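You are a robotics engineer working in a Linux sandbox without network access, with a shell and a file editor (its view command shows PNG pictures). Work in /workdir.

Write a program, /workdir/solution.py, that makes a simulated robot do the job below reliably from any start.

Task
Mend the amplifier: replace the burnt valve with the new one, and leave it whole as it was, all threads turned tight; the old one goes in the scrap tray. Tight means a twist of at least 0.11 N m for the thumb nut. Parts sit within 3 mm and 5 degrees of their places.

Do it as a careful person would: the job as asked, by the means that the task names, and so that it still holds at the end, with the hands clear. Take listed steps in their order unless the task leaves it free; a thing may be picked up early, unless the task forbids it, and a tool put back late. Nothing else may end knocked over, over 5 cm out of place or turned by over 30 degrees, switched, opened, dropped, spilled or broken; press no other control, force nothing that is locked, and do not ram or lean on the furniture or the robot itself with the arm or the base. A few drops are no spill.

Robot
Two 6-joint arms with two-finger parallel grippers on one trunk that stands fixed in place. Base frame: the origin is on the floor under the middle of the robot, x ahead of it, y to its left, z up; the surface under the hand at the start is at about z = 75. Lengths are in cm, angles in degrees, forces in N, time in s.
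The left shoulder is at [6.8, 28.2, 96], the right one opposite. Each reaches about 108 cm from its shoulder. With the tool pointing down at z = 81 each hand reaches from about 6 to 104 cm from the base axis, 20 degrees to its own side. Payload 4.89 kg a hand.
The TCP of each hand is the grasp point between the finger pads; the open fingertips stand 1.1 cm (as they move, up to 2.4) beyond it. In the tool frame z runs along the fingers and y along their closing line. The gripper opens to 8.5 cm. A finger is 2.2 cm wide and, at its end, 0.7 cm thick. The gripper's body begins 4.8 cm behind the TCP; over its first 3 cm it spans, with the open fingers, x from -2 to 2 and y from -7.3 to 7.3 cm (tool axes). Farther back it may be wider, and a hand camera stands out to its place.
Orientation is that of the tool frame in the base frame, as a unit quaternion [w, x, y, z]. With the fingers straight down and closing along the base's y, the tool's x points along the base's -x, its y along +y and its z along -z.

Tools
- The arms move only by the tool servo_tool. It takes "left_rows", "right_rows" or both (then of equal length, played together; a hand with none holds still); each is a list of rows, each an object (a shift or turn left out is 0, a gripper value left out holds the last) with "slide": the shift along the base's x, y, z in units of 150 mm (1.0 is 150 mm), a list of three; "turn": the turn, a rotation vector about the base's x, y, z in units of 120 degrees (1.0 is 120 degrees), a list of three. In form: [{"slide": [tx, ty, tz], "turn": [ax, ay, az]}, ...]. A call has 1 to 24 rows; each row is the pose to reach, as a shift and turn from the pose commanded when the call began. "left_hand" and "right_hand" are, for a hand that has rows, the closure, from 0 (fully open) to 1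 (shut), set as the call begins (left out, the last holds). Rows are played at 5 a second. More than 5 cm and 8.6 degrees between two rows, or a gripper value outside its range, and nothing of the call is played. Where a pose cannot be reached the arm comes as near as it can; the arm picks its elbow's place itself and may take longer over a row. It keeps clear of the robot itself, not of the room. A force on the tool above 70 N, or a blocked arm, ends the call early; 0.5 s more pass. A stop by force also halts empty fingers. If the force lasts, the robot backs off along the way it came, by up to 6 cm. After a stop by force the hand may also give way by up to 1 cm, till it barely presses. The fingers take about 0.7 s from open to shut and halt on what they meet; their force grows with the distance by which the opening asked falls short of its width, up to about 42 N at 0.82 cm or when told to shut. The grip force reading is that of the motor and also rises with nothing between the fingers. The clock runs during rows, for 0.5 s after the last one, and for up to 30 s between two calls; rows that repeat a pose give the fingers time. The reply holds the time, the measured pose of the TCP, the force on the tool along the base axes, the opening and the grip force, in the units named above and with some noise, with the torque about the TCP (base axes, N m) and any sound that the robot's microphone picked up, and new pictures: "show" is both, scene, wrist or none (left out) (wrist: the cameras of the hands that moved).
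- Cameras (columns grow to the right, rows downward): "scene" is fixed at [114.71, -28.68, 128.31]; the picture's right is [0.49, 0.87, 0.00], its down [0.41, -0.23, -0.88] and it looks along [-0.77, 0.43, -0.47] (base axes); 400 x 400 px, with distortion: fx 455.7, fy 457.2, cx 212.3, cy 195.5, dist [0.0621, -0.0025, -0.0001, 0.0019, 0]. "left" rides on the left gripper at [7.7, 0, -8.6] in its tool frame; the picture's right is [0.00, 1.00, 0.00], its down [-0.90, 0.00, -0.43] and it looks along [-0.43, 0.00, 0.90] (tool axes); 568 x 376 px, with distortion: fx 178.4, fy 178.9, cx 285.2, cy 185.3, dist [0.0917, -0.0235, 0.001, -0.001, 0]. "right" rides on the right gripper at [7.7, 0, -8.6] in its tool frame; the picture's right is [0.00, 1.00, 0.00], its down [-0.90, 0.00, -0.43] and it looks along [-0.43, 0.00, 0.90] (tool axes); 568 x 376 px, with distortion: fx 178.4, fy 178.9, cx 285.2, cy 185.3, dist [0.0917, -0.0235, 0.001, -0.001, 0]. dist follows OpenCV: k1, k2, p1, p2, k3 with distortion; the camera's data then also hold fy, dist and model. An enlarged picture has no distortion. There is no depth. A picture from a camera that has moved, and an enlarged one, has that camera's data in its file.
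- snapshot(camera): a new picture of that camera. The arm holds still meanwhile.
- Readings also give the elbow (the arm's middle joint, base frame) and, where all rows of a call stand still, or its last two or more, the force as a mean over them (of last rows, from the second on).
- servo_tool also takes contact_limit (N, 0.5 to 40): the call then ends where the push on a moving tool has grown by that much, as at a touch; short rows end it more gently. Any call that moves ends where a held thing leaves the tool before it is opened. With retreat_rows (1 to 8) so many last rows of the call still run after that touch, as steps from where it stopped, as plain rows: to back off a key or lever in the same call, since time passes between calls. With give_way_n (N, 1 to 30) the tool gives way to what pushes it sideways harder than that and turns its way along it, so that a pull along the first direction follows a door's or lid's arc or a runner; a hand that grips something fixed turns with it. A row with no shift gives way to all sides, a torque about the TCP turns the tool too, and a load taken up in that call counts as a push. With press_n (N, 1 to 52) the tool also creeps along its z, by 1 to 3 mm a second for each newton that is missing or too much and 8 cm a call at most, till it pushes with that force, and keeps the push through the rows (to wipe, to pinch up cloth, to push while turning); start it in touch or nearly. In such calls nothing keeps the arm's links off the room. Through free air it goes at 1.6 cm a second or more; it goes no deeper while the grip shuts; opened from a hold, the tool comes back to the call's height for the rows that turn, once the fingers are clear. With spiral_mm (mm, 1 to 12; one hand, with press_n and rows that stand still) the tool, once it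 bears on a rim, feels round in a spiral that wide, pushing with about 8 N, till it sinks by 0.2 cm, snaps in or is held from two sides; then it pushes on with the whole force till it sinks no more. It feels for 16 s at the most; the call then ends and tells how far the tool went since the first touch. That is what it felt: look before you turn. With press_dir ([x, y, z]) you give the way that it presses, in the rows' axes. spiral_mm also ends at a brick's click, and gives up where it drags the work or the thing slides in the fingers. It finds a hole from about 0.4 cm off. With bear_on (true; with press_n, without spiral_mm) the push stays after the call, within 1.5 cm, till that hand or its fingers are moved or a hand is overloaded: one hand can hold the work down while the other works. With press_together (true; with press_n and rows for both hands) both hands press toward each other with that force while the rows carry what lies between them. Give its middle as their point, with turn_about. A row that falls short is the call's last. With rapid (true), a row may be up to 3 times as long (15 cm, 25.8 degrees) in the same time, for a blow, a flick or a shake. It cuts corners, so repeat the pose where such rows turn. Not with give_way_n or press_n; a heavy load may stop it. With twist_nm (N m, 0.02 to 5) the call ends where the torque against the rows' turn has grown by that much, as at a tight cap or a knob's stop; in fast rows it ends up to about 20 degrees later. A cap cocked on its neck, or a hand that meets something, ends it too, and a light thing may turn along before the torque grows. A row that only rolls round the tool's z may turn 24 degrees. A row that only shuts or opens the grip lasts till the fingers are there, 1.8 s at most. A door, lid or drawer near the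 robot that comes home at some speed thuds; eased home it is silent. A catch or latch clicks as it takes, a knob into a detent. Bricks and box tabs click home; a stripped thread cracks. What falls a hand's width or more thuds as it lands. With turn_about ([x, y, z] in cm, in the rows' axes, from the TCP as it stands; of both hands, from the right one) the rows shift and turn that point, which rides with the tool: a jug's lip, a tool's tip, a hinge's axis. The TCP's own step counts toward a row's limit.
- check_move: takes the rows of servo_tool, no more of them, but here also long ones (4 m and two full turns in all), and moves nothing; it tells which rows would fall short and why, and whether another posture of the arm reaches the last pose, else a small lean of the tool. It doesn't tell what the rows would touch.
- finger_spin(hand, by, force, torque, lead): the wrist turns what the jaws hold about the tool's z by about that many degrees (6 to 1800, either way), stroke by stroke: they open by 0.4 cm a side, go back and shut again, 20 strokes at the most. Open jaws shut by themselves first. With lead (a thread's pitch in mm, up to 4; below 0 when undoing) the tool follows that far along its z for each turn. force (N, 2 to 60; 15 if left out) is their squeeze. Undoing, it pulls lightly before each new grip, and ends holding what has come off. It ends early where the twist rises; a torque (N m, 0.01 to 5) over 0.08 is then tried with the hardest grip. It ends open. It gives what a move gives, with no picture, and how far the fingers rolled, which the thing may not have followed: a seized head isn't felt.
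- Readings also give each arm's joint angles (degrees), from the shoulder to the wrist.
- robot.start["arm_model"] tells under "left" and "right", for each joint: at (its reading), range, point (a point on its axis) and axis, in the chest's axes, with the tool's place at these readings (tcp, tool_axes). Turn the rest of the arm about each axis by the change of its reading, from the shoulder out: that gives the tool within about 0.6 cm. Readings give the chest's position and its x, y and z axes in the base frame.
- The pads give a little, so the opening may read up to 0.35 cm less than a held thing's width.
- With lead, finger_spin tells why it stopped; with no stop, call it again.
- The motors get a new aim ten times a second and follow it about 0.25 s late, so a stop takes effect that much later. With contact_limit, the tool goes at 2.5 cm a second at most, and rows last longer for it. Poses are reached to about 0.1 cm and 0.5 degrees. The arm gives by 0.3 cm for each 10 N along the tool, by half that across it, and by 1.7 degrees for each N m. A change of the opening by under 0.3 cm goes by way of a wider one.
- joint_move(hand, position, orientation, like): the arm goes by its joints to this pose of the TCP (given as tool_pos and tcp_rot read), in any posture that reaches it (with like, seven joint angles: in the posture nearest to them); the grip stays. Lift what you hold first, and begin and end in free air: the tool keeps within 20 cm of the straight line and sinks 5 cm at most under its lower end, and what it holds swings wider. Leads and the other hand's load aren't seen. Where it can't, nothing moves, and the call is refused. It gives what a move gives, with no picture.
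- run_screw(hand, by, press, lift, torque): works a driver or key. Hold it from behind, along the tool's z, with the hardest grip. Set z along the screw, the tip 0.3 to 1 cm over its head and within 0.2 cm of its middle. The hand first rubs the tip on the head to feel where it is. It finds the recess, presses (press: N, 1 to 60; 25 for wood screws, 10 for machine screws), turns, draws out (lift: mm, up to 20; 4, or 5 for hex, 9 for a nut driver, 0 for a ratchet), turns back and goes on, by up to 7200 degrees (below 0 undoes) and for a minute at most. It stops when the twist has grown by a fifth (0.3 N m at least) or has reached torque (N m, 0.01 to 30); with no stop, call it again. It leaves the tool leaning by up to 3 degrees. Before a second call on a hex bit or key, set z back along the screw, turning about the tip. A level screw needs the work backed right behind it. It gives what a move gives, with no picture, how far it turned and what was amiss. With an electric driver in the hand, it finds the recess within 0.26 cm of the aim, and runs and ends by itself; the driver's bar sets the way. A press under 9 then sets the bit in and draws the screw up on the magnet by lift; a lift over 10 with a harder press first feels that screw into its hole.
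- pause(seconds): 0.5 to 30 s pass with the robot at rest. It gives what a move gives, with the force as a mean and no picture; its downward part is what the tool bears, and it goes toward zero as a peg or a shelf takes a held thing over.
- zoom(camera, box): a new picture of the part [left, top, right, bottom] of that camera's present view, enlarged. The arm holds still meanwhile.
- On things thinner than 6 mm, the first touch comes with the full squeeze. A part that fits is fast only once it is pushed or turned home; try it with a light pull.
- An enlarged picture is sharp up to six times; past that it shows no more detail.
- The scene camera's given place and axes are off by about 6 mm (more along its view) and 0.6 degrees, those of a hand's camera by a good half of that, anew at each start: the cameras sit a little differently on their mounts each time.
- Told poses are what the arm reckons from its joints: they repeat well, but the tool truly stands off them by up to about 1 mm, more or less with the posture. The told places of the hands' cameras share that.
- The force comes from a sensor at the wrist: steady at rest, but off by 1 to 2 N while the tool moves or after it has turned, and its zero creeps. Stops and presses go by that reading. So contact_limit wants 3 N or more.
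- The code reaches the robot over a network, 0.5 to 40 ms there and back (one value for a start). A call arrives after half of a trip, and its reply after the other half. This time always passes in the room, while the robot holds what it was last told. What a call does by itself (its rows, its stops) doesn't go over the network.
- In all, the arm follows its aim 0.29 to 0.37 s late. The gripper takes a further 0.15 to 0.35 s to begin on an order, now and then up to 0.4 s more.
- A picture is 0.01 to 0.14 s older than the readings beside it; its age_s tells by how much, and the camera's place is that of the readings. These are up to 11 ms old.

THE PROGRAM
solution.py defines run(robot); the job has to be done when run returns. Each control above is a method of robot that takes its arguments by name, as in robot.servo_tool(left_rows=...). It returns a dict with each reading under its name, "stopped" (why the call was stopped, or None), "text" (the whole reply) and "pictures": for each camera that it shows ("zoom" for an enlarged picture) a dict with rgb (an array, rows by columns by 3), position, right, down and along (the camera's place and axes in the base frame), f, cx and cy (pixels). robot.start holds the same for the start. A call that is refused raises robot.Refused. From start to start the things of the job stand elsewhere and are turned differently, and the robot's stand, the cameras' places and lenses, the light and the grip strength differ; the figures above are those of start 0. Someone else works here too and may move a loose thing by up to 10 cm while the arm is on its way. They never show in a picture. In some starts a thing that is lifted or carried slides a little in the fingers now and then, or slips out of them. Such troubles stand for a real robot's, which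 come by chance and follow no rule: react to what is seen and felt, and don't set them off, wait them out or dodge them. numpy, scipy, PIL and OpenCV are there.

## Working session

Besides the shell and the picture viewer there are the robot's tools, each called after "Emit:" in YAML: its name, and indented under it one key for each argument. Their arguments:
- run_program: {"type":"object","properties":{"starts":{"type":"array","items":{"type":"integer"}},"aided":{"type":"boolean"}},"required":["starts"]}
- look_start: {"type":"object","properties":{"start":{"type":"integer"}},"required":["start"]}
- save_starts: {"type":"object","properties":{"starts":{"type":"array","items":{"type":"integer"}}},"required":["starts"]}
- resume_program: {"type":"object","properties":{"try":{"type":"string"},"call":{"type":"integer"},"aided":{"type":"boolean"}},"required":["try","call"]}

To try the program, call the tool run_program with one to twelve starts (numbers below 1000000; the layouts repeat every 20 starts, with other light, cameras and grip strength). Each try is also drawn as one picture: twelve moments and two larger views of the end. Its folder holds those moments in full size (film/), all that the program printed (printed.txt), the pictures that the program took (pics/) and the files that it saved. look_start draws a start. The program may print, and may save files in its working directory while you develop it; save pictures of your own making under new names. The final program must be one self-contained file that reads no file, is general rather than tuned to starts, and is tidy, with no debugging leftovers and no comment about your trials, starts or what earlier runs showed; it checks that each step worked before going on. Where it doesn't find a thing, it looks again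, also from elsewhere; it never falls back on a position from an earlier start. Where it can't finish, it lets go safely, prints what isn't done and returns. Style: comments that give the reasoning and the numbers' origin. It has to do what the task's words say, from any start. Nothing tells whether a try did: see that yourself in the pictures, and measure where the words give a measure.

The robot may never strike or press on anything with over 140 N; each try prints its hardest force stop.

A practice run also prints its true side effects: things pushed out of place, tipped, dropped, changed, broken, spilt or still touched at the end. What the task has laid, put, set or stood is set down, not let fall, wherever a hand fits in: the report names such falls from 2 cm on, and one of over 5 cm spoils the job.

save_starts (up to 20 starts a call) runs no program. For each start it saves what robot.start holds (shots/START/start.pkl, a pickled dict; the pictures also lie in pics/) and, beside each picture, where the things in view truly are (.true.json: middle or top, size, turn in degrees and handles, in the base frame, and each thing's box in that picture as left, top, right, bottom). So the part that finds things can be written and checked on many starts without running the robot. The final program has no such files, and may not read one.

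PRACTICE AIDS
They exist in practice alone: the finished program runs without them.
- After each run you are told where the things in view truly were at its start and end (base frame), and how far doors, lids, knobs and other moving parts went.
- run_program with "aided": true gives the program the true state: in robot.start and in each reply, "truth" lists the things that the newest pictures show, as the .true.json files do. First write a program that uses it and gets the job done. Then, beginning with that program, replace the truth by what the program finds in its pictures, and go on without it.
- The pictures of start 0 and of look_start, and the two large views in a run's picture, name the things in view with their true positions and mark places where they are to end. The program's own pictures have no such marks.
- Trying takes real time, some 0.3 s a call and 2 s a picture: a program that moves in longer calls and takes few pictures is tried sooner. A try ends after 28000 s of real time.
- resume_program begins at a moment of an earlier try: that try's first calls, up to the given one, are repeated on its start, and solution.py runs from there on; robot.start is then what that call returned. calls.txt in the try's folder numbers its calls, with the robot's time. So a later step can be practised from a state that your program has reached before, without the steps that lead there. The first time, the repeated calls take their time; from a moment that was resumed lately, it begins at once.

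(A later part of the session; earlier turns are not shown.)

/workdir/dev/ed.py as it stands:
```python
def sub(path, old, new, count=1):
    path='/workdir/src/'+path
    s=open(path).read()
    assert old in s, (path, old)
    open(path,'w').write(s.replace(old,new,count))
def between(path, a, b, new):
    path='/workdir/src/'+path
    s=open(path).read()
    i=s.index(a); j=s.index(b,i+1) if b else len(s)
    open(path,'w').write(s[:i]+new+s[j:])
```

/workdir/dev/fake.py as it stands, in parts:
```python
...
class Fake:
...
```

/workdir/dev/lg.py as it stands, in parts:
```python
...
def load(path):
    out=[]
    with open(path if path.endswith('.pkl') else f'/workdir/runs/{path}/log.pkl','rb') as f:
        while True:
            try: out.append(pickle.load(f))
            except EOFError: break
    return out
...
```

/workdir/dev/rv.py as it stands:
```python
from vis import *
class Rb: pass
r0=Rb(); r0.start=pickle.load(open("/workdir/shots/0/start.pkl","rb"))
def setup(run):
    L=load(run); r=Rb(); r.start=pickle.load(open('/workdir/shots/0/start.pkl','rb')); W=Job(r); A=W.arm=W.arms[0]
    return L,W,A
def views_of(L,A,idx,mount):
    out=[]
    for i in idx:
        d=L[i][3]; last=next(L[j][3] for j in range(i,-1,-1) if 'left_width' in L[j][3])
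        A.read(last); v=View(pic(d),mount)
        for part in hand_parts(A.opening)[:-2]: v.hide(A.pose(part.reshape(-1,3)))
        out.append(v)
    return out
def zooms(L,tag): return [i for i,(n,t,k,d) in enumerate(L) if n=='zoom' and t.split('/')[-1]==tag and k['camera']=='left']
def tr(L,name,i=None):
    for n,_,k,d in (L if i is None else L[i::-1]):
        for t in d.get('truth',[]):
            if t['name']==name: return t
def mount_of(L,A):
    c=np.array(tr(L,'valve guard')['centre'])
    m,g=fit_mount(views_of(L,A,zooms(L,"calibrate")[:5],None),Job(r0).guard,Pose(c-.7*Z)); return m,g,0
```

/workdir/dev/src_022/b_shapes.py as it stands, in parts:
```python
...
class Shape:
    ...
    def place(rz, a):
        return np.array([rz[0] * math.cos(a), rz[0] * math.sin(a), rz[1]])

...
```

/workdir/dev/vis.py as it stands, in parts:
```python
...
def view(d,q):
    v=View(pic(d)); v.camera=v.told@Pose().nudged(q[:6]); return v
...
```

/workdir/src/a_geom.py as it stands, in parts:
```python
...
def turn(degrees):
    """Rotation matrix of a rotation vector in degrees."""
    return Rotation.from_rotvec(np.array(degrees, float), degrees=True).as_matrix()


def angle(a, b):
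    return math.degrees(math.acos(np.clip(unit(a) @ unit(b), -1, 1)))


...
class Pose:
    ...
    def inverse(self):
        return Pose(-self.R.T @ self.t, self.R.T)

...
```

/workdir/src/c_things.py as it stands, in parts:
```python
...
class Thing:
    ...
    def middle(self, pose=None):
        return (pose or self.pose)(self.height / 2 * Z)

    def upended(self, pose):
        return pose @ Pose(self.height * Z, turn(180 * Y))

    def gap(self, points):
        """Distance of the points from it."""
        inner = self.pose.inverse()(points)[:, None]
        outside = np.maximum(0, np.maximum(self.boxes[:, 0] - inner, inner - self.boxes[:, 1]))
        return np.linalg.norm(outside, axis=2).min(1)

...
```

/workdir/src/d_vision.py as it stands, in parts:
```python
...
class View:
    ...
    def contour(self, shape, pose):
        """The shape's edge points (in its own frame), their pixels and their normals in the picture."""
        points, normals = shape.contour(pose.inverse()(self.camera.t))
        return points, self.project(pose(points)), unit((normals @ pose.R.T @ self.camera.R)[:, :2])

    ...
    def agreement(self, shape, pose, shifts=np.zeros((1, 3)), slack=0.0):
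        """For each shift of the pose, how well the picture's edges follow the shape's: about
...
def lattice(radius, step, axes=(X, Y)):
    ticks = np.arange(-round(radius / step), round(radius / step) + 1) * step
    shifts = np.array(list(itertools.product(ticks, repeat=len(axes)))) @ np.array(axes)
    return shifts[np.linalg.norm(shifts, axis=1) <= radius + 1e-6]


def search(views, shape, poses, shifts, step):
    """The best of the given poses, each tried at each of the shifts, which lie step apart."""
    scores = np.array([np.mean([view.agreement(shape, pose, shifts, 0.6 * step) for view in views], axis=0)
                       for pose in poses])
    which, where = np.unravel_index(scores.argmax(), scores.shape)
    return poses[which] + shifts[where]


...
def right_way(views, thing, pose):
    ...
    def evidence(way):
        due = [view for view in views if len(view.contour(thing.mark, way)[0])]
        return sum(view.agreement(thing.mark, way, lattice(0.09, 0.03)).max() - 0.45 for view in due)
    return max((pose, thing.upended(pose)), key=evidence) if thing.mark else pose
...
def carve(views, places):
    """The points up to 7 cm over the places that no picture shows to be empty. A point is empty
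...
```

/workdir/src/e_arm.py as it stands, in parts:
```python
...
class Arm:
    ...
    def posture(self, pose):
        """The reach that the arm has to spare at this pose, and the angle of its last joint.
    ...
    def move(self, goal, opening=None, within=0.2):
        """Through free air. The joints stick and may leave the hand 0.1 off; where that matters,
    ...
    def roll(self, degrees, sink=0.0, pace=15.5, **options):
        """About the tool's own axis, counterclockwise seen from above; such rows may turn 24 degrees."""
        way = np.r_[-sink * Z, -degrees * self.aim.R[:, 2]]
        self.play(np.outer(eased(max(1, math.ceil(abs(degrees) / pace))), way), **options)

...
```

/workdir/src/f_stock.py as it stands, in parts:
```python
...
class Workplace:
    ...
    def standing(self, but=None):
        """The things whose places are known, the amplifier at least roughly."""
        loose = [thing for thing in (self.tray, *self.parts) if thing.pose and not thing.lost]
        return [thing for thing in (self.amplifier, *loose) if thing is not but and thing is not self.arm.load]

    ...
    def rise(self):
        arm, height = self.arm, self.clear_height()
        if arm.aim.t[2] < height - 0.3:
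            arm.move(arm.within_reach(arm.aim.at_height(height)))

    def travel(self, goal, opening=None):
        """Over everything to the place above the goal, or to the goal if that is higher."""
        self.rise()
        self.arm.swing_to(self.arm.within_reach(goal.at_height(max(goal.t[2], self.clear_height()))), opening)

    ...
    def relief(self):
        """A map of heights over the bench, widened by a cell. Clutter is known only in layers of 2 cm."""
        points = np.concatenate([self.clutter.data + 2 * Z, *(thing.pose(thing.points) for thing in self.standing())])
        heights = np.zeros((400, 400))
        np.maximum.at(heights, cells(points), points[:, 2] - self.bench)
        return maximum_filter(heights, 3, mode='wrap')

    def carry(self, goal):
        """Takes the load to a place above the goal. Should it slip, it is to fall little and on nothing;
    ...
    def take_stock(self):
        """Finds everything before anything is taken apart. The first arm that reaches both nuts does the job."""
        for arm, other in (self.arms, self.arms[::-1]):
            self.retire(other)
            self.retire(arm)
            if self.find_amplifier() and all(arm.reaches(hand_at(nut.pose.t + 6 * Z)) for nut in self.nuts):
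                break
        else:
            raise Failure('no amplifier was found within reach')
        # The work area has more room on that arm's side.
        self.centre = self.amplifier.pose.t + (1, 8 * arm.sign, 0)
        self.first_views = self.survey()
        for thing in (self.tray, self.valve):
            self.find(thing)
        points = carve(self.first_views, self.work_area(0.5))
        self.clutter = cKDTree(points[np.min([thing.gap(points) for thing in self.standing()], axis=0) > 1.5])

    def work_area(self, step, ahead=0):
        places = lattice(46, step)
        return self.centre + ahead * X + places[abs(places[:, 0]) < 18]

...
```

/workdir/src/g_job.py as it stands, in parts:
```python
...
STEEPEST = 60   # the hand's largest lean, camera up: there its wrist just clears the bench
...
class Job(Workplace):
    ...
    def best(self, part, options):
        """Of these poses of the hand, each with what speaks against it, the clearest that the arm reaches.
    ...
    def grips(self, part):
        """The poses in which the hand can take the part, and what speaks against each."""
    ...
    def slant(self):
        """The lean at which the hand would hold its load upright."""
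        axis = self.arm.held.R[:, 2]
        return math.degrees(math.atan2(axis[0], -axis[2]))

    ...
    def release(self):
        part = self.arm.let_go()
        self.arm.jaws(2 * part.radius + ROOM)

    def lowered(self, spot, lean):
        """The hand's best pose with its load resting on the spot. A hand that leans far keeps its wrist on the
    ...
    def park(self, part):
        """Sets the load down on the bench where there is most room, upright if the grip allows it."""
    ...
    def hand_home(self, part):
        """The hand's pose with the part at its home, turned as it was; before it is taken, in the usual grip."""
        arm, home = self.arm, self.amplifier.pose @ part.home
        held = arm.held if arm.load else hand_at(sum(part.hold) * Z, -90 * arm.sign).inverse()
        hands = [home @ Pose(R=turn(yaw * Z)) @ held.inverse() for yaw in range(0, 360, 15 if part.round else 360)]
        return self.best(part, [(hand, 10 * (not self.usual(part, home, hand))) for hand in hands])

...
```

View /workdir/view/m.png

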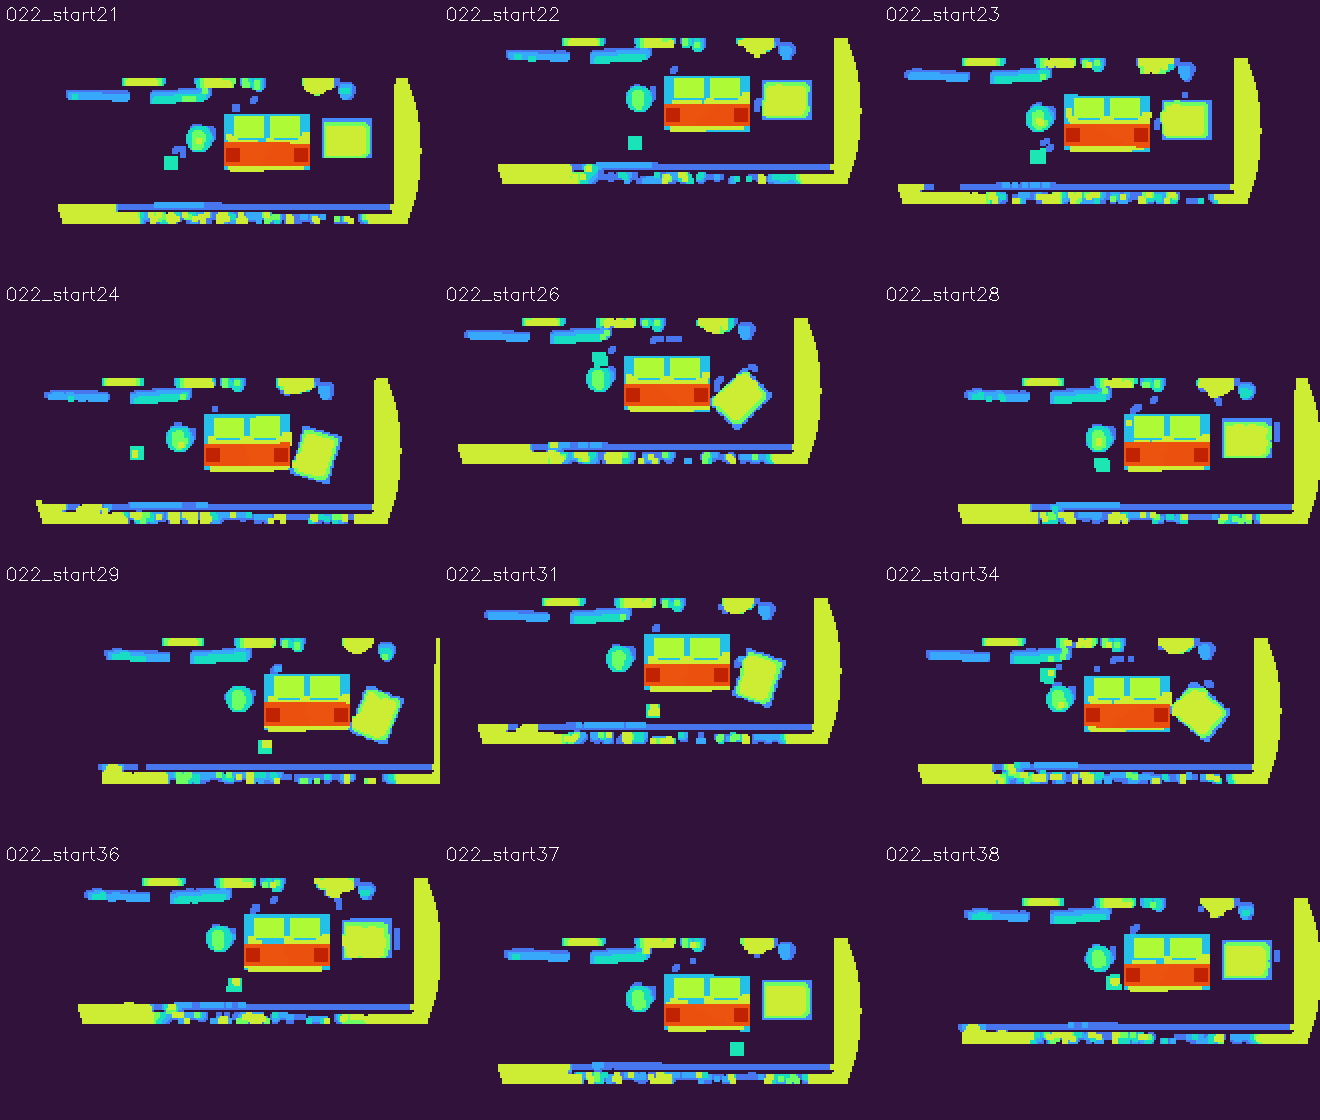

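```bash
cd /workdir; PYTHONPATH=dev:$PYTHONPATH python - <<'EOF'
from ed import *
sub('f_stock.py','''        points = carve(self.first_views, self.work_area(0.5))
        self.clutter = cKDTree(points[np.min([thing.gap(points) for thing in self.standing()], axis=0) > 1.5])
''','''        places = self.work_area(0.5)
        foreign = np.min([thing.gap(places) for thing in self.standing()], axis=0) > 1.5
        self.clutter = cKDTree(carve(self.first_views, places[foreign]))
''')
EOF
cat > dev/t32.py <<'EOF'
# right_way on logged glances and inspections
from rv import *
import re
for run in sys.argv[1:]:
    L,W,A=setup(run); m,g,_=mount_of(L,A)
    out=[]
    ev=[l.split() for l in open(f'/workdir/runs/{run}/events.txt')]
    for k,w in enumerate(ev):
        if len(w)>3 and w[2] in('glance','inspect') and 'RAISED' not in w and (w[3]=='can' or w[4:5]==['nut']):
            e=next((x for x in ev[k+1:] if x[2]=='=' or 'RAISED' in x),None)
            if not e or 'RAISED' in e or 'False' in e: continue
            idx=[i for i in range(int(w[0])+1,int(e[0])+1) if L[i][0]=='zoom']
            th=W.can if w[3]=='can' else W.nuts[0]
            s=' '.join(e); mm=re.search(r'\[(\S+) (\S+) (\S+) y(\S+) t(\S+)\]',s); x,y,z,yaw,t=map(float,mm.groups())
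            if t>10: continue
            pose=Pose((x,y,z),turn(yaw*Z)); views=views_of(L,A,idx,m)
            def evidence(way):
                due = [view for view in views if len(view.contour(th.mark, way)[0])]
                return sum(view.agreement(th.mark, way, lattice(0.09, 0.03)).max() - 0.45 for view in due)
            out.append(f"{w[2][0]}{th.name[-3:]}{'^' if z>77 else '_'}:{evidence(pose):.2f}/{evidence(th.upended(pose)):.2f}"+('('+s.split('/')[-1]+')' if '/' in s and s.split('/')[-1] not in '0123' else ''))
    print(run,*out,flush=True)
EOF
cd dev; time python t32.py $(cd ../runs; ls -d 022*)
```

```text
022_start21 gnut^:-0.45/-0.45 gnut^:-0.49/-0.45 gnut^:-0.42/-0.45 gnut^:-0.45/-0.45 gcan^:0.41/0.06 gcan^:0.36/0.05 gcan_:0.52/-0.02 gcan_:0.50/-0.01 ican^:1.49/-1.02 gnut_:-0.46/-0.44 gnut_:-0.51/-0.44 inut^:-1.28/-1.30 gnut_:-0.42/-0.55 gnut_:-0.47/-0.45 inut^:-1.45/-1.32
022_start22 gnut^:-0.42/-0.42 gnut^:-0.52/-0.41 gnut^:-0.39/-0.43 gnut^:-0.49/-0.42 gcan^:0.47/0.07 gcan^:0.45/0.02 gcan_:0.52/0.06 gcan_:0.47/0.03 ican^:1.23/-0.79 gnut_:-0.42/-0.44 gnut_:-0.47/-0.44 inut^:-1.33/-1.31 gnut_:-0.43/-0.45 gnut_:-0.48/-0.43 inut^:-1.08/-1.29
022_start23 gnut^:-0.46/-0.44 gnut^:-0.61/-0.45 gnut^:-0.46/-0.44 gnut^:-0.54/-0.44 gcan^:0.35/0.06 gcan^:0.44/0.02 gcan_:0.51/0.05 gcan_:0.47/-0.03 ican^:1.51/-1.00 inut_:-1.37/-1.32 gnut_:-0.45/-0.39 gnut_:-0.55/-0.45 inut^:-1.62/-1.30 gnut_:-0.43/-0.42 gnut_:-0.53/-0.45 inut^:-1.24/-1.30
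022_start24 gnut^:-0.46/-0.44 gnut^:-0.59/-0.43 gnut^:-0.44/-0.43 gnut^:-0.52/-0.43 gcan^:0.38/-0.01 gcan^:0.43/-0.05 gcan_:0.52/-0.08 gcan_:0.49/-0.06 ican^:1.52/-1.06 gnut_:-0.43/-0.44 gnut_:-0.60/-0.43 inut^:-1.35/-1.31 gnut_:-0.42/-0.43 gnut_:-0.48/-0.44 inut^:-1.14/-1.26
022_start26 gnut^:-0.44/-0.44 gnut^:-0.51/-0.44 gnut^:-0.45/-0.44 gnut^:-0.40/-0.44 gcan^:0.38/0.04 gcan^:0.45/0.06 gcan_:0.52/0.11 gcan_:0.50/-0.01 ican^:1.51/-0.80 gnut_:-0.45/-0.45 gnut_:-0.47/-0.45 inut^:-1.43/-1.32 inut_:-1.37/-1.31 gnut_:-0.44/-0.47 gnut_:-0.43/-0.42 inut^:-1.35/-1.31
022_start28 gnut^:-0.44/-0.44 gnut^:-0.49/-0.43 gnut^:-0.41/-0.43 gnut^:-0.41/-0.42 gcan^:0.46/0.01 gcan^:0.42/-0.01 gcan_:0.50/0.07 gcan_:0.50/0.09 ican^:1.46/-0.79 gnut_:-0.30/-0.39 gnut_:-0.47/-0.43 inut^:-1.24/-1.15 gnut_:-0.31/-0.39 gnut_:-0.30/-0.44 inut^:-1.24/-1.21
022_start29 gnut^:-0.45/-0.45 gnut^:-0.60/-0.45 gnut^:-0.45/-0.44 gnut^:-0.55/-0.45 gcan^:0.45/0.03 gcan^:0.44/-0.02 gcan_:0.51/0.12 gcan_:0.48/0.18 ican^:1.44/-0.75 gnut_:-0.46/-0.44 gnut_:-0.63/-0.41 inut^:-1.12/-1.24 gnut_:-0.45/-0.45 gnut_:-0.50/-0.44 inut^:-1.18/-1.19
022_start31 gnut^:-0.45/-0.44 gnut^:-0.61/-0.44 gnut^:-0.39/-0.43 gnut^:-0.53/-0.44 gcan^:0.45/0.07 gcan^:0.45/0.06 gcan_:0.51/0.08 gcan_:0.40/0.01 ican^:1.53/-1.01 gnut_:-0.46/-0.44 gnut_:-0.60/-0.46 inut^:-1.57/-1.29 gnut_:-0.43/-0.40 gnut_:-0.51/-0.45 inut^:-1.16/-1.29
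022_start34 gnut^:-0.45/-0.43 gnut^:-0.56/-0.43 gnut^:-0.37/-0.43 gnut^:-0.46/-0.42 gcan^:0.39/0.08 gcan^:0.45/0.03 gcan_:0.52/0.16 gcan_:0.50/0.20 ican^:1.51/-1.00 gnut_:-0.49/-0.42 gnut_:-0.55/-0.42 inut^:-1.31/-1.36 gnut_:-0.41/-0.34 gnut_:-0.56/-0.45 inut^:-1.09/-1.30
022_start36 gnut^:-0.45/-0.44 gnut^:-0.52/-0.44 gnut^:-0.43/-0.44 gnut^:-0.40/-0.44 gcan^:0.48/-0.05 gcan^:0.44/-0.06 gcan_:0.51/0.02 gcan_:0.48/-0.04 ican^:1.40/-0.58 gnut_:-0.43/-0.45 gnut_:-0.51/-0.46 inut^:-1.35/-1.29 gnut_:-0.42/-0.45 gnut_:-0.47/-0.45 inut^:-1.50/-1.31
022_start37 gnut^:-0.45/-0.44 gnut^:-0.57/-0.45 inut_:-1.32/1.51(180) gnut_:-0.44/0.39(180) gnut_:-0.44/0.46(180) gnut^:-0.46/-0.45 gnut^:-0.41/-0.43 gcan^:0.47/0.01 gcan^:0.44/0.07 gcan_:0.51/0.02 gcan_:0.50/0.10 ican^:1.28/-1.22 gnut_:-0.45/0.28(180) gnut_:-0.44/0.39(180) gnut_:-0.44/0.29(180) gnut_:-0.44/0.35(180)
022_start38 gnut^:-0.43/-0.42 gnut^:-0.52/-0.43 gnut^:-0.42/-0.41 gnut^:-0.46/-0.38 gcan^:0.49/-0.02 gcan^:0.46/-0.20 gcan_:0.52/0.10 gcan_:0.43/0.06
real	0m31.853s
user	0m32.113s
sys	0m3.138s
```

```bash
cd /workdir; PYTHONPATH=dev:$PYTHONPATH python - <<'EOF'
from ed import *
sub('d_vision.py','''        due = [view for view in views if len(view.contour(thing.mark, way)[0])]
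''','''        mark = way(thing.mark.place.mean(0))
        due = [view for view in views if angle(mark - thing.middle(way), view.camera.t - mark) < 75]
''')
EOF
sed -i 's/                due = \[view.*/                mark = way(th.mark.place.mean(0)); due = [view for view in views if angle(mark - th.middle(way), view.camera.t - mark) < 75]/' dev/t32.py
cd dev; python t32.py 022_start21 022_start28 022_start37
cat > t33.py <<'EOF'
# plans of park, discard and seat, played on the fake robot
from fake import *
ims=[]
for run in sys.argv[1:]:
    L=load(run); r=Fake(L); J=Job(r); J.take_stock(); A=J.arm
    A.feel=lambda goal,force=4,pace=.5: (A.move(goal),False)[1]
    paths=[]; h0=J.relief()
    def grab(part):
        hand=J.best(part,J.grips(part)); J.travel(hand,2*part.radius); A.move(hand)
        A.load,A.held,part.fitted=part,A.pose.inverse()@part.pose,False; A.move(A.aim+1.5*Z)
        return A.posture(hand)[1]
    def go(part,hand,w0):
        k=len(r.path); t=time.process_time(); n=r.n; J.carry(hand); t=time.process_time()-t
        P=np.array([(p@A.held).t for p in r.path[k:]]); paths.append(P)
        d=np.r_[0,np.linalg.norm(np.diff(P[:,:2],axis=0),axis=1)]
        ws=[A.posture(p)[1] for p in r.path[k:]]
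        print(f'  {part.name:12s} {t:.1f}s calls {r.n-n} len {d.sum():.0f} mean h {(d*(P[:,2]-75)).sum()/d.sum():.1f} wrist {w0:.0f}->{A.posture(hand)[1]:.0f} [{min(ws):.0f} {max(ws):.0f}] spare {min(A.posture(p)[0] for p in r.path[k:]):.1f} at',np.round(J.amplifier.pose.inverse()(hand.t),0))
        A.move(hand); J.release(); J.rise()
    print(run)
    for part in (*J.nuts,J.guard,J.can):
        w=grab(part); J.set_down=lambda hand: None; got=[]
        c=J.carry; J.carry=lambda hand: got.append(hand); J.park(part); J.carry=c; go(part,got[0],w)
    w=grab(J.burnt); go(J.burnt,J.lowered(J.tray.pose(0.4*Z),min((J.slant() - 45) % 180 - 45, STEEPEST - 3)),w)
    for part in (J.valve,J.can,J.guard,*J.nuts):
        pre=J.hand_home(part); w=grab(part); hand=J.hand_home(part); 
        if angle(pre.R[:,0],hand.R[:,0])>3: print('   sighted at other turn',angle(pre.R[:,0],hand.R[:,0]))
        go(part,hand,w); part.fitted=True
    h=np.roll(h0,130,axis=1)[70:210,60:280]
    im=np.ascontiguousarray(cv2.applyColorMap(np.uint8(np.clip(h*8,0,255)),cv2.COLORMAP_BONE)[...,::-1])
    im=cv2.resize(im,None,fx=3,fy=3,interpolation=cv2.INTER_NEAREST)
    for P in paths:
        uv=np.c_[(P[:,1]*2+70)*3,(P[:,0]*2-70)*3].astype(int)
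        for a,b,z in zip(uv,uv[1:],P[:,2]):
            c=cv2.applyColorMap(np.uint8([[np.clip((z-75)*16,0,255)]]),cv2.COLORMAP_TURBO)[0,0,::-1].tolist(); cv2.line(im,tuple(a.tolist()),tuple(b.tolist()),c,2)
    ims.append(im[::-1,::-1])
cv2.imwrite('/workdir/view/m.png',np.vstack([np.hstack(ims[i:i+2]) for i in range(0,len(ims),2)])[...,::-1])
EOF
time python t33.py 022_start21 022_start26 022_start37 022_start38
```

```text
022_start21 gnut^:0.00/-0.45 gnut^:0.00/-0.45 gnut^:0.00/-0.45 gnut^:0.00/-0.45 gcan^:0.41/0.00 gcan^:0.36/0.00 gcan_:0.52/0.00 gcan_:0.50/0.00 ican^:1.49/0.00 gnut_:0.00/-0.44 gnut_:0.00/-0.44 inut^:0.00/-1.30 gnut_:0.00/-0.55 gnut_:0.00/-0.45 inut^:0.00/-1.32
022_start28 gnut^:0.00/-0.44 gnut^:0.00/-0.43 gnut^:0.00/-0.43 gnut^:0.00/-0.42 gcan^:0.46/0.00 gcan^:0.42/0.00 gcan_:0.50/0.00 gcan_:0.50/0.00 ican^:1.46/0.00 gnut_:0.00/-0.39 gnut_:0.00/-0.43 inut^:0.00/-1.15 gnut_:0.00/-0.39 gnut_:0.00/-0.44 inut^:0.00/-1.21
022_start37 gnut^:0.00/-0.44 gnut^:0.00/-0.45 inut_:0.00/1.51(180) gnut_:0.00/0.39(180) gnut_:0.00/0.46(180) gnut^:0.00/-0.45 gnut^:0.00/-0.43 gcan^:0.47/0.00 gcan^:0.44/0.00 gcan_:0.51/0.00 gcan_:0.50/0.00 ican^:1.28/0.00 gnut_:0.00/0.28(180) gnut_:0.00/0.39(180) gnut_:0.00/0.29(180) gnut_:0.00/0.35(180)
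022_start21
  left nut     0.2s calls 4 len 10 mean h 14.9 wrist 11->5 [5 11] spare 23.8 at [-6. 16.  3.]
  right nut    0.2s calls 6 len 57 mean h 5.7 wrist 25->-5 [-7 28] spare 15.8 at [ 6. 27.  3.]
  guard        0.3s calls 5 len 46 mean h 6.9 wrist -72->-110 [-110 -72] spare 20.2 at [-3. 41.  2.]
  can          0.2s calls 6 len 60 mean h 4.2 wrist -72->-106 [-109 -69] spare 20.1 at [ 7. 39.  7.]
  burnt valve  0.2s calls 6 len 39 mean h 5.4 wrist -72->-154 [-154 -69] spare 21.0 at [  2. -20.   4.]
  new valve    0.2s calls 5 len 33 mean h 3.6 wrist -89->-72 [-89 -70] spare 22.1 at [-0.  0. 10.]
  can          0.2s calls 5 len 52 mean h 4.5 wrist -106->-72 [-106 -69] spare 20.1 at [ 0.  0. 11.]
  guard        0.3s calls 4 len 45 mean h 6.3 wrist -110->-72 [-110 -72] spare 20.2 at [ 0.  0. 14.]
  left nut     0.2s calls 3 len 10 mean h 15.4 wrist 5->146 [5 146] spare 23.8 at [-0.  8. 16.]
  right nut    0.1s calls 5 len 55 mean h 6.8 wrist 145->160 [143 163] spare 15.8 at [ 0. -8. 16.]
022_start26
  left nut     0.2s calls 6 len 13 mean h 9.9 wrist 2->-8 [-8 2] spare 17.7 at [-5. 20.  3.]
  right nut    0.2s calls 6 len 48 mean h 4.5 wrist 15->-13 [-13 17] spare 12.4 at [-0. 27.  3.]
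  guard        0.3s calls 5 len 56 mean h 5.0 wrist -81->-115 [-115 -80] spare 15.5 at [ 3. 44.  2.]
  can          0.2s calls 6 len 42 mean h 4.4 wrist -81->-110 [-110 -80] spare 15.4 at [-6. 33.  7.]
  burnt valve  0.2s calls 6 len 29 mean h 5.6 wrist -81->-103 [-104 -80] spare 13.8 at [ -3. -20.   4.]
  new valve    0.2s calls 6 len 23 mean h 8.7 wrist -0->-81 [-82 4] spare 10.5 at [ 0. -0. 10.]
  can          0.2s calls 5 len 37 mean h 4.3 wrist -110->-81 [-109 -81] spare 15.4 at [-0. -0. 11.]
  guard        0.3s calls 5 len 58 mean h 4.8 wrist -115->-81 [-118 -80] spare 15.5 at [ 0. -0. 14.]
  left nut     0.1s calls 4 len 13 mean h 11.0 wrist 142->167 [142 167] spare 17.7 at [-0.  9. 16.]
  right nut    0.2s calls 5 len 46 mean h 7.2 wrist 152->150 [150 156] spare 12.4 at [ 0. -8. 16.]
022_start37
  left nut     0.2s calls 6 len 13 mean h 10.0 wrist 12->1 [1 12] spare 28.1 at [-5. 20.  3.]
  right nut    0.2s calls 6 len 43 mean h 5.9 wrist 27->-7 [-7 27] spare 19.7 at [-0. 27.  3.]
  guard        0.3s calls 6 len 48 mean h 9.9 wrist -70->-115 [-115 -70] spare 24.4 at [-3. 44.  2.]
  can          0.2s calls 6 len 47 mean h 5.4 wrist -70->-101 [-101 -67] spare 24.2 at [ 7. 33.  7.]
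  burnt valve  0.2s calls 7 len 34 mean h 6.4 wrist -70->-152 [-152 -67] spare 24.1 at [  2. -20.   4.]
  new valve    0.2s calls 3 len 13 mean h 4.8 wrist -57->-70 [-70 -59] spare 26.3 at [ 0.  0. 10.]
  can          0.2s calls 6 len 47 mean h 5.4 wrist -101->-70 [-101 -67] spare 24.2 at [ 0. -0. 11.]
  guard        0.3s calls 6 len 50 mean h 9.3 wrist -115->-70 [-115 -70] spare 21.9 at [ 0. -0. 14.]
  left nut     0.2s calls 4 len 13 mean h 11.1 wrist 151->147 [147 158] spare 28.1 at [ 0.  8. 16.]
  right nut    0.1s calls 5 len 46 mean h 7.3 wrist 143->162 [144 165] spare 19.7 at [ 0. -8. 16.]
022_start38
  left nut     0.2s calls 6 len 22 mean h 5.7 wrist 15->4 [4 16] spare 17.5 at [-4. 22.  3.]
  right nut    0.1s calls 6 len 54 mean h 4.9 wrist 27->-1 [-1 30] spare 9.1 at [ 3. 27.  3.]
  guard        0.3s calls 5 len 51 mean h 6.4 wrist -69->-105 [-105 -66] spare 13.7 at [-4. 42.  2.]
  can          0.2s calls 5 len 57 mean h 4.3 wrist -69->-98 [-100 -66] spare 13.6 at [ 6. 36.  7.]
  burnt valve  0.2s calls 6 len 39 mean h 5.4 wrist -69->-154 [-154 -66] spare 14.0 at [  2. -20.   4.]
  new valve    0.2s calls 5 len 24 mean h 3.5 wrist -78->-69 [-77 -67] spare 15.3 at [-0.  0. 10.]
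  can          0.2s calls 5 len 49 mean h 4.5 wrist -98->-69 [-98 -66] spare 13.6 at [ 0.  0. 11.]
  guard        0.3s calls 5 len 50 mean h 5.1 wrist -105->-69 [-104 -66] spare 13.7 at [-0.  0. 14.]
  left nut     0.2s calls 4 len 14 mean h 11.0 wrist 154->150 [150 159] spare 17.5 at [ 0.  8. 16.]
  right nut    0.1s calls 5 len 52 mean h 7.1 wrist 149->162 [149 165] spare 9.1 at [ 0. -8. 16.]
real	0m43.160s
user	0m43.211s
sys	0m1.318s
```

View /workdir/view/m.png

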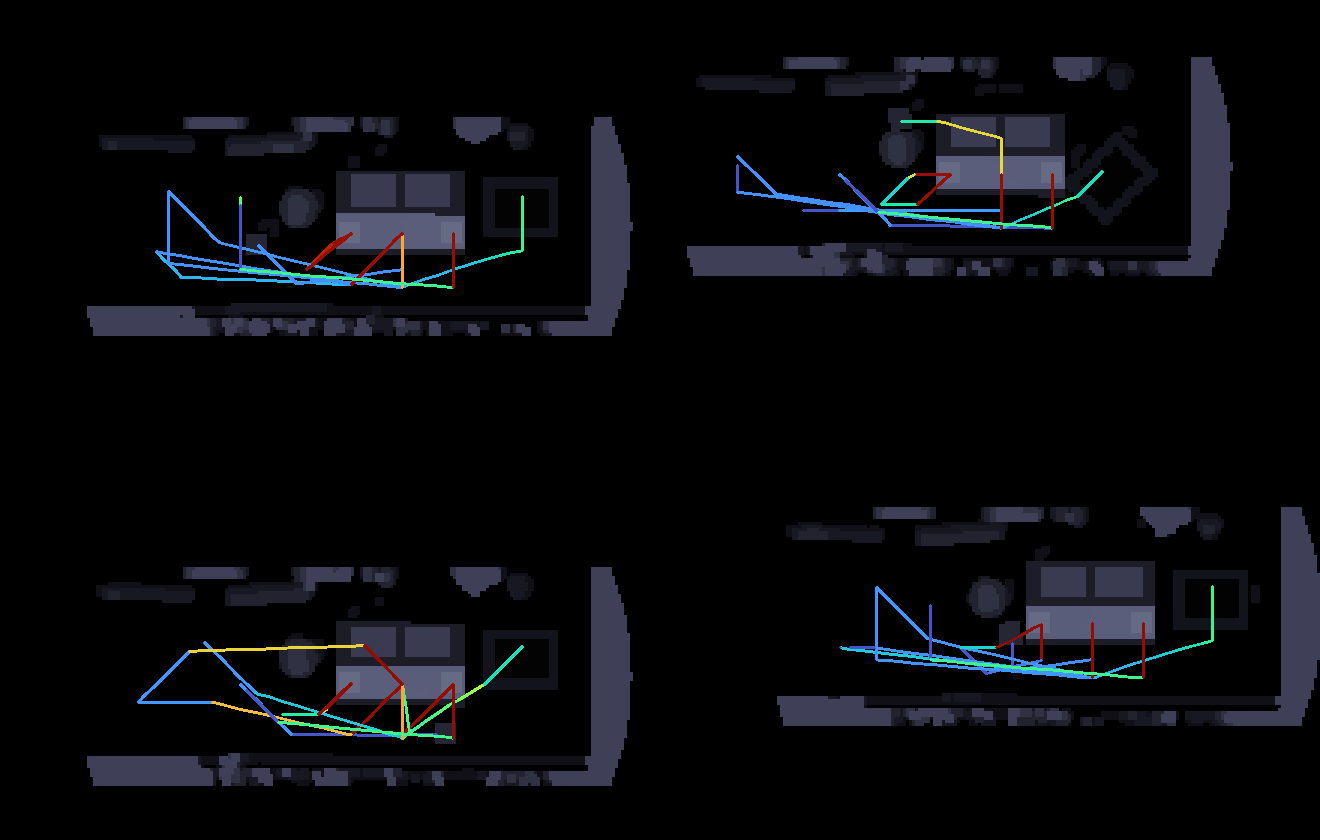

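```bash
cd /workdir; cat dev/drops.py; cat > dev/t34.py <<'EOF'
from lg import *
import glob,os
for f in sorted(glob.glob('/workdir/runs/0[12]*/log.pkl')):
    run=f.split('/')[-2]
    if run<'015' or run[:3] in('018','023'): continue
    last={}; shut=-1; out=[]
    for i,(n,tag,k,d) in enumerate(load(f)):
        for t in d.get('truth',[]):
            if 'centre' not in t or t['name'] in('thumb nut',): continue
            c=np.array(t['centre']); nm=t['name']
            if nm in last and np.linalg.norm(c-last[nm][0])>1.0 and c[2]<80 and last[nm][0][2]<80 and abs(c[2]-last[nm][0][2])<.2:
                out.append(f"{nm} {last[nm][0][:2]}->{c[:2]} calls {last[nm][1]}({last[nm][2]})..{i}({tag})")
            last[nm]=(c,i,tag)
    if out: print(run,*out[:3],sep='\n   ')
EOF
cd dev; python t34.py; grep -l "nut is not where" ../runs/02*/events.txt
```

```text
import sys,glob,re
sys.path.insert(0,'/workdir/dev')
from lg import *
TR={'guard':'valve guard','can':'screening can','left nut':'thumb nut','right nut':'thumb nut'}
for pat in sys.argv[1:]:
  for f in sorted(glob.glob(f'/workdir/runs/{pat}*/events.txt')):
    ls=open(f).read().split('\n'); last=-9; done=set()
    for i,l in enumerate(ls):
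        w=l.split()
        if 'DROP' in l: last=int(w[0]); src=l[l.index('['):]
        m=re.search(r'RAISED the (.*) slipped',l)
        if m and int(w[0]) not in done:
            done.add(int(w[0])); inj=int(w[0])-last<4
            nxt=next((x for x in ls[i:] if f'ERR {m.group(1)}' in x and '= True' in x),'not found')
            print(f.split('/')[-2],w[0],m.group(1),'INJ '+src[:20] if inj else 'NATURAL','->',re.sub(' +',' ',nxt).strip()[:110])
015_start1
   battery [86.  13.3]->[85. 10.] calls 3(over0)..4()
   battery [85. 10.]->[86.  13.3] calls 4()..4()
   battery [86.  13.3]->[85. 10.] calls 4()..5()
015_start10
   battery [91.  18.3]->[90. 15.] calls 3(over0)..4()
   battery [90. 15.]->[91.  18.3] calls 4()..4()
   battery [91.  18.3]->[90. 15.] calls 4()..5()
015_start11
   battery [96.  18.3]->[95. 15.] calls 3(over0)..4()
   battery [95. 15.]->[96.  18.3] calls 4()..4()
   battery [96.  18.3]->[95. 15.] calls 4()..5()
015_start12
   battery [81.   8.3]->[80.  5.] calls 3(over0)..4()
   battery [80.  5.]->[81.   8.3] calls 4()..4()
   battery [81.   8.3]->[80.  5.] calls 4()..5()
015_start2
   battery [96.  13.3]->[95. 10.] calls 3(over0)..4()
   battery [95. 10.]->[96.  13.3] calls 4()..4()
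   battery [96.  13.3]->[95. 10.] calls 4()..5()
015_start3
   battery [91.  23.3]->[90. 20.] calls 3(over0)..4()
   battery [90. 20.]->[91.  23.3] calls 4()..4()
   battery [91.  23.3]->[90. 20.] calls 4()..5()
015_start4
   battery [81.  18.3]->[80. 15.] calls 3(over0)..4()
   battery [80. 15.]->[81.  18.3] calls 4()..4()
   battery [81.  18.3]->[80. 15.] calls 4()..5()
015_start5
   battery [86.  18.3]->[85. 15.] calls 3(over0)..4()
   battery [85. 15.]->[86.  18.3] calls 4()..4()
   battery [86.  18.3]->[85. 15.] calls 4()..5()
015_start6
   battery [96.  23.3]->[95. 20.] calls 3(over0)..4()
   battery [95. 20.]->[96.  23.3] calls 4()..4()
   battery [96.  23.3]->[95. 20.] calls 4()..5()
015_start7
   battery [86.   3.3]->[85.  0.] calls 3(over0)..4()
   battery [85.  0.]->[86.   3.3] calls 4()..4()
   battery [86.   3.3]->[85.  0.] calls 4()..5()
015_start8
   battery [81.   8.3]->[80.  5.] calls 3(over0)..4()
   battery [80.  5.]->[81.   8.3] calls 4()..4()
   battery [81.   8.3]->[80.  5.] calls 4()..5()
015_start9
   guitar pick [ 81.9 -21.9]->[ 86.3 -26.5] calls 0()..0()
   battery [86.   3.3]->[85.  0.] calls 3(over0)..4()
   battery [85.  0.]->[86.   3.3] calls 4()..4()
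016_start0
   battery [80. 15.]->[81.  18.3] calls 3(first)..3(first)
   battery [81.  18.3]->[85.1 10.1] calls 3(first)..3(first)
   battery [85.1 10.1]->[80. 15.] calls 3(first)..4(first)
016_start2
   battery [95. 10.]->[96.  13.3] calls 3(first)..3(first)
   battery [96.  13.3]->[95. 10.] calls 3(first)..4(first)
   battery [95. 10.]->[96.  13.3] calls 4(first)..4(first)
017_start0
   battery [80. 15.]->[81.  18.3] calls 4()..4()
   battery [81.  18.3]->[85.1 10.1] calls 4()..4()
   battery [85.1 10.1]->[80. 15.] calls 4()..5()
019_start0
   battery [80. 15.]->[81.  18.3] calls 4()..4()
   battery [81.  18.3]->[85.1 10.1] calls 4()..4()
   battery [85.1 10.1]->[80. 15.] calls 4()..5()
019_start15
   battery [100.   5.]->[101.    8.3] calls 13(calibrate)..13(calibrate)
   battery [101.    8.3]->[100.   5.] calls 13(calibrate)..14(calibrate)
   battery [100.   5.]->[101.    8.3] calls 14(calibrate)..14(calibrate)
020_start10
   battery [90. 15.]->[91.  18.3] calls 13(calibrate)..13(calibrate)
   battery [91.  18.3]->[90. 15.] calls 13(calibrate)..14(calibrate)
   battery [90. 15.]->[91.  18.3] calls 14(calibrate)..14(calibrate)
020_start12
   battery [80.  5.]->[81.   8.3] calls 4()..4()
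   battery [81.   8.3]->[80.  5.] calls 4()..5()
   battery [80.  5.]->[81.   8.3] calls 5()..5()
020_start13
   battery [85. 15.]->[86.  18.3] calls 4()..4()
   battery [86.  18.3]->[85. 15.] calls 4()..5()
   battery [85. 15.]->[86.  18.3] calls 5()..5()
020_start5
   battery [85. 15.]->[86.  18.3] calls 4()..4()
   battery [86.  18.3]->[85. 15.] calls 4()..5()
   battery [85. 15.]->[86.  18.3] calls 5()..5()
020_start7
   battery [86.   3.3]->[85.  0.] calls 4()..4()
   battery [85.  0.]->[86.   3.3] calls 4()..5()
   battery [86.   3.3]->[85.  0.] calls 8()..8()
020_start9
   guitar pick [ 81.9 -21.9]->[ 86.3 -26.5] calls 0()..0()
   battery [86.   3.3]->[85.  0.] calls 4()..4()
   battery [85.  0.]->[86.   3.3] calls 4()..5()
021_start1
   battery [85. 10.]->[86.  13.3] calls 4()..4()
   battery [86.  13.3]->[85. 10.] calls 4()..5()
   battery [85. 10.]->[86.  13.3] calls 5()..5()
021_start11
   battery [95. 15.]->[96.  18.3] calls 13(calibrate)..13(calibrate)
   battery [96.  18.3]->[95. 15.] calls 13(calibrate)..14(calibrate)
   battery [95. 15.]->[96.  18.3] calls 14(calibrate)..14(calibrate)
021_start2
   battery [95. 10.]->[96.  13.3] calls 4()..4()
   battery [96.  13.3]->[95. 10.] calls 4()..5()
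   battery [95. 10.]->[96.  13.3] calls 5()..5()
021_start3
   battery [90. 20.]->[91.  23.3] calls 13(calibrate)..13(calibrate)
   battery [91.  23.3]->[90. 20.] calls 13(calibrate)..14(calibrate)
   battery [90. 20.]->[91.  23.3] calls 14(calibrate)..14(calibrate)
021_start4
   battery [80. 15.]->[81.  18.3] calls 4()..4()
   battery [81.  18.3]->[85.1 10.1] calls 4()..4()
   battery [85.1 10.1]->[80. 15.] calls 4()..5()
021_start6
   battery [95. 20.]->[96.  23.3] calls 13(calibrate)..13(calibrate)
   battery [96.  23.3]->[95. 20.] calls 13(calibrate)..14(calibrate)
   battery [95. 20.]->[96.  23.3] calls 14(calibrate)..14(calibrate)
021_start8
   battery [80.  5.]->[81.   8.3] calls 4()..4()
   battery [81.   8.3]->[80.  5.] calls 4()..5()
   battery [80.  5.]->[81.   8.3] calls 5()..5()
021_start9
   guitar pick [ 81.9 -21.9]->[ 86.3 -26.5] calls 0()..0()
   battery [86.   3.3]->[85.  0.] calls 4()..4()
   battery [85.  0.]->[86.   3.3] calls 4()..5()
022_start21
   battery [85. 10.]->[86.  13.3] calls 4()..4()
   battery [86.  13.3]->[85. 10.] calls 4()..5()
   battery [85. 10.]->[86.  13.3] calls 5()..5()
022_start22
   battery [95. 10.]->[96.  13.3] calls 4()..4()
   battery [96.  13.3]->[95. 10.] calls 4()..5()
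   battery [95. 10.]->[96.  13.3] calls 5()..5()
022_start23
   battery [90. 20.]->[91.  23.3] calls 13(calibrate)..13(calibrate)
   battery [91.  23.3]->[90. 20.] calls 13(calibrate)..14(calibrate)
   battery [90. 20.]->[91.  23.3] calls 14(calibrate)..14(calibrate)
022_start24
   battery [80. 15.]->[81.  18.3] calls 4()..4()
   battery [81.  18.3]->[85.1 10.1] calls 4()..4()
   battery [85.1 10.1]->[80. 15.] calls 4()..5()
022_start26
   battery [95. 20.]->[96.  23.3] calls 13(calibrate)..13(calibrate)
   battery [96.  23.3]->[95. 20.] calls 13(calibrate)..14(calibrate)
   battery [95. 20.]->[96.  23.3] calls 14(calibrate)..14(calibrate)
022_start28
   battery [80.  5.]->[81.   8.3] calls 4()..4()
   battery [81.   8.3]->[80.  5.] calls 4()..5()
   battery [80.  5.]->[81.   8.3] calls 5()..5()
022_start29
   battery [86.   3.3]->[85.  0.] calls 8()..8()
   battery [85.  0.]->[86.   3.3] calls 8()..9()
   battery [86.   3.3]->[85.  0.] calls 9()..9()
022_start31
   battery [95. 15.]->[96.  18.3] calls 13(calibrate)..13(calibrate)
   battery [96.  18.3]->[95. 15.] calls 13(calibrate)..14(calibrate)
   battery [95. 15.]->[96.  18.3] calls 14(calibrate)..14(calibrate)
022_start34
   guitar pick [81.9 -6.9]->[ 86.3 -11.5] calls 0()..0()
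   battery [85. 15.]->[86.  18.3] calls 4()..4()
   battery [86.  18.3]->[85. 15.] calls 4()..5()
022_start36
   battery [95.  5.]->[96.   8.3] calls 4()..4()
   battery [96.   8.3]->[95.  5.] calls 4()..5()
   battery [95.  5.]->[96.   8.3] calls 5()..5()
022_start37
   battery [81.  13.3]->[80. 10.] calls 1(retire)..1(retire)
   battery [80. 10.]->[81.  13.3] calls 4()..4()
   battery [81.  13.3]->[80. 10.] calls 4()..5()
022_start38
   battery [90.  5.]->[91.   8.3] calls 4()..4()
   battery [91.   8.3]->[90.  5.] calls 4()..5()
   battery [90.  5.]->[91.   8.3] calls 5()..5()
../runs/020_start10/events.txt
../runs/020_start7/events.txt
../runs/022_start23/events.txt
../runs/022_start26/events.txt
```

```bash
cd /workdir/dev; sed -i "s/or t\['name'\] in('thumb nut',)/or t['name'] in('thumb nut','battery','guitar pick')/" t34.py; python t34.py | cut -c1-150; for r in 020_start10 020_start7 022_start23 022_start26; do echo $r; grep -B6 -A6 -m1 "nut is not where" ../runs/$r/events.txt | grep -v fit | sed 's/  */ /g' | cut -c1-130; done
```

```text
015_start7
   valve guard [61.9 27.9]->[68.6 34.9] calls 186(hover valve guard)..187()
   valve guard [68.6 34.9]->[67.6 34.8] calls 187()..188()
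015_start9
   valve holder [70. 15.]->[68.8 38. ] calls 100(held guard)..101()
   valve holder [68.8 38.1]->[68.8 39.3] calls 102()..103()
017_start0
   shaker [83.5 72. ]->[79.  78.5] calls 182(park:right nut/set_down)..182(park:right nut/set_down)
   shaker [79.  78.5]->[83.5 72. ] calls 182(park:right nut/set_down)..183(park:right nut/set_down)
   shaker [83.5 72. ]->[79.  78.5] calls 183(park:right nut/set_down)..183(park:right nut/set_down)
021_start4
   burnt valve [62.5 -4.7]->[64.3 -6. ] calls 220(discard:burnt valve)..221(discard:burnt valve)
021_start8
   shaker [83.5 62. ]->[79.  68.5] calls 597(park:new valve/set_down)..597(park:new valve/set_down)
   shaker [79.  68.5]->[83.5 62. ] calls 597(park:new valve/set_down)..598(park:new valve/set_down)
   shaker [83.5 62. ]->[79.  68.5] calls 598(park:new valve/set_down)..598(park:new valve/set_down)
020_start10
 332 975.4 screw_on left nut
 332 975.4 take left nut
 332 975.4 best left nut 
 332 975.4 = [66.14 31.05 77.65 y-179.7 t180.0]
 336 988.9 glance left nut
 337 988.9 glance RAISED the left nut is not where it was
 337 988.9 take RAISED the left nut is not where it was
 337 988.9 screw_on RAISED the left nut is not where it was
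 337 988.9 withdraw 
 339 992.3 screw_on left nut
 339 992.3 inspect amplifier [71.13 13.11 75.05 y0.0 t0.0]
020_start7
 326 1073.8 = [61.10 18.02 77.63 y-64.7 t180.0]
 330 1088.8 glance left nut
 331 1088.8 = [61.08 18.08 75.03 y-154.7 t0.0] ERR left nut [0.08 0.08 0.07] tilt 0.0/0
 333 1091.7 glance left nut
 334 1091.7 glance RAISED the left nut is not where it was
 334 1091.7 take RAISED the left nut is not where it was
 334 1091.7 screw_on RAISED the left nut is not where it was
 334 1091.7 withdraw 
 336 1095.4 screw_on left nut
 336 1095.4 inspect amplifier [66.11 -1.97 75.03 y0.2 t0.0]
022_start23
 299 908.1 screw_on left nut
 299 908.1 take left nut
 299 908.1 best left nut 
 299 908.1 = [69.97 43.02 77.61 y-44.8 t180.0]
 303 924.5 glance left nut
 304 924.5 glance RAISED the left nut is not where it was
 304 924.5 take RAISED the left nut is not where it was
 304 924.5 screw_on RAISED the left nut is not where it was
 304 924.5 withdraw 
 306 928.0 screw_on left nut
 306 928.0 inspect amplifier [70.92 18.03 75.00 y-0.1 t0.0]
022_start26
 538 1424.7 screw_on right nut
 538 1424.7 take right nut
 538 1424.7 best right nut 
 538 1424.7 = [76.98 44.01 77.62 y-34.9 t180.0]
 541 1434.7 glance right nut
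 542 1434.7 glance RAISED the right nut is not where it was
 542 1434.7 take RAISED the right nut is not where it was
 542 1434.7 screw_on RAISED the right nut is not where it was
 542 1434.7 withdraw 
 544 1438.3 screw_on right nut
 544 1438.3 inspect amplifier [75.93 18.00 75.01 y-0.0 t0.0]
```

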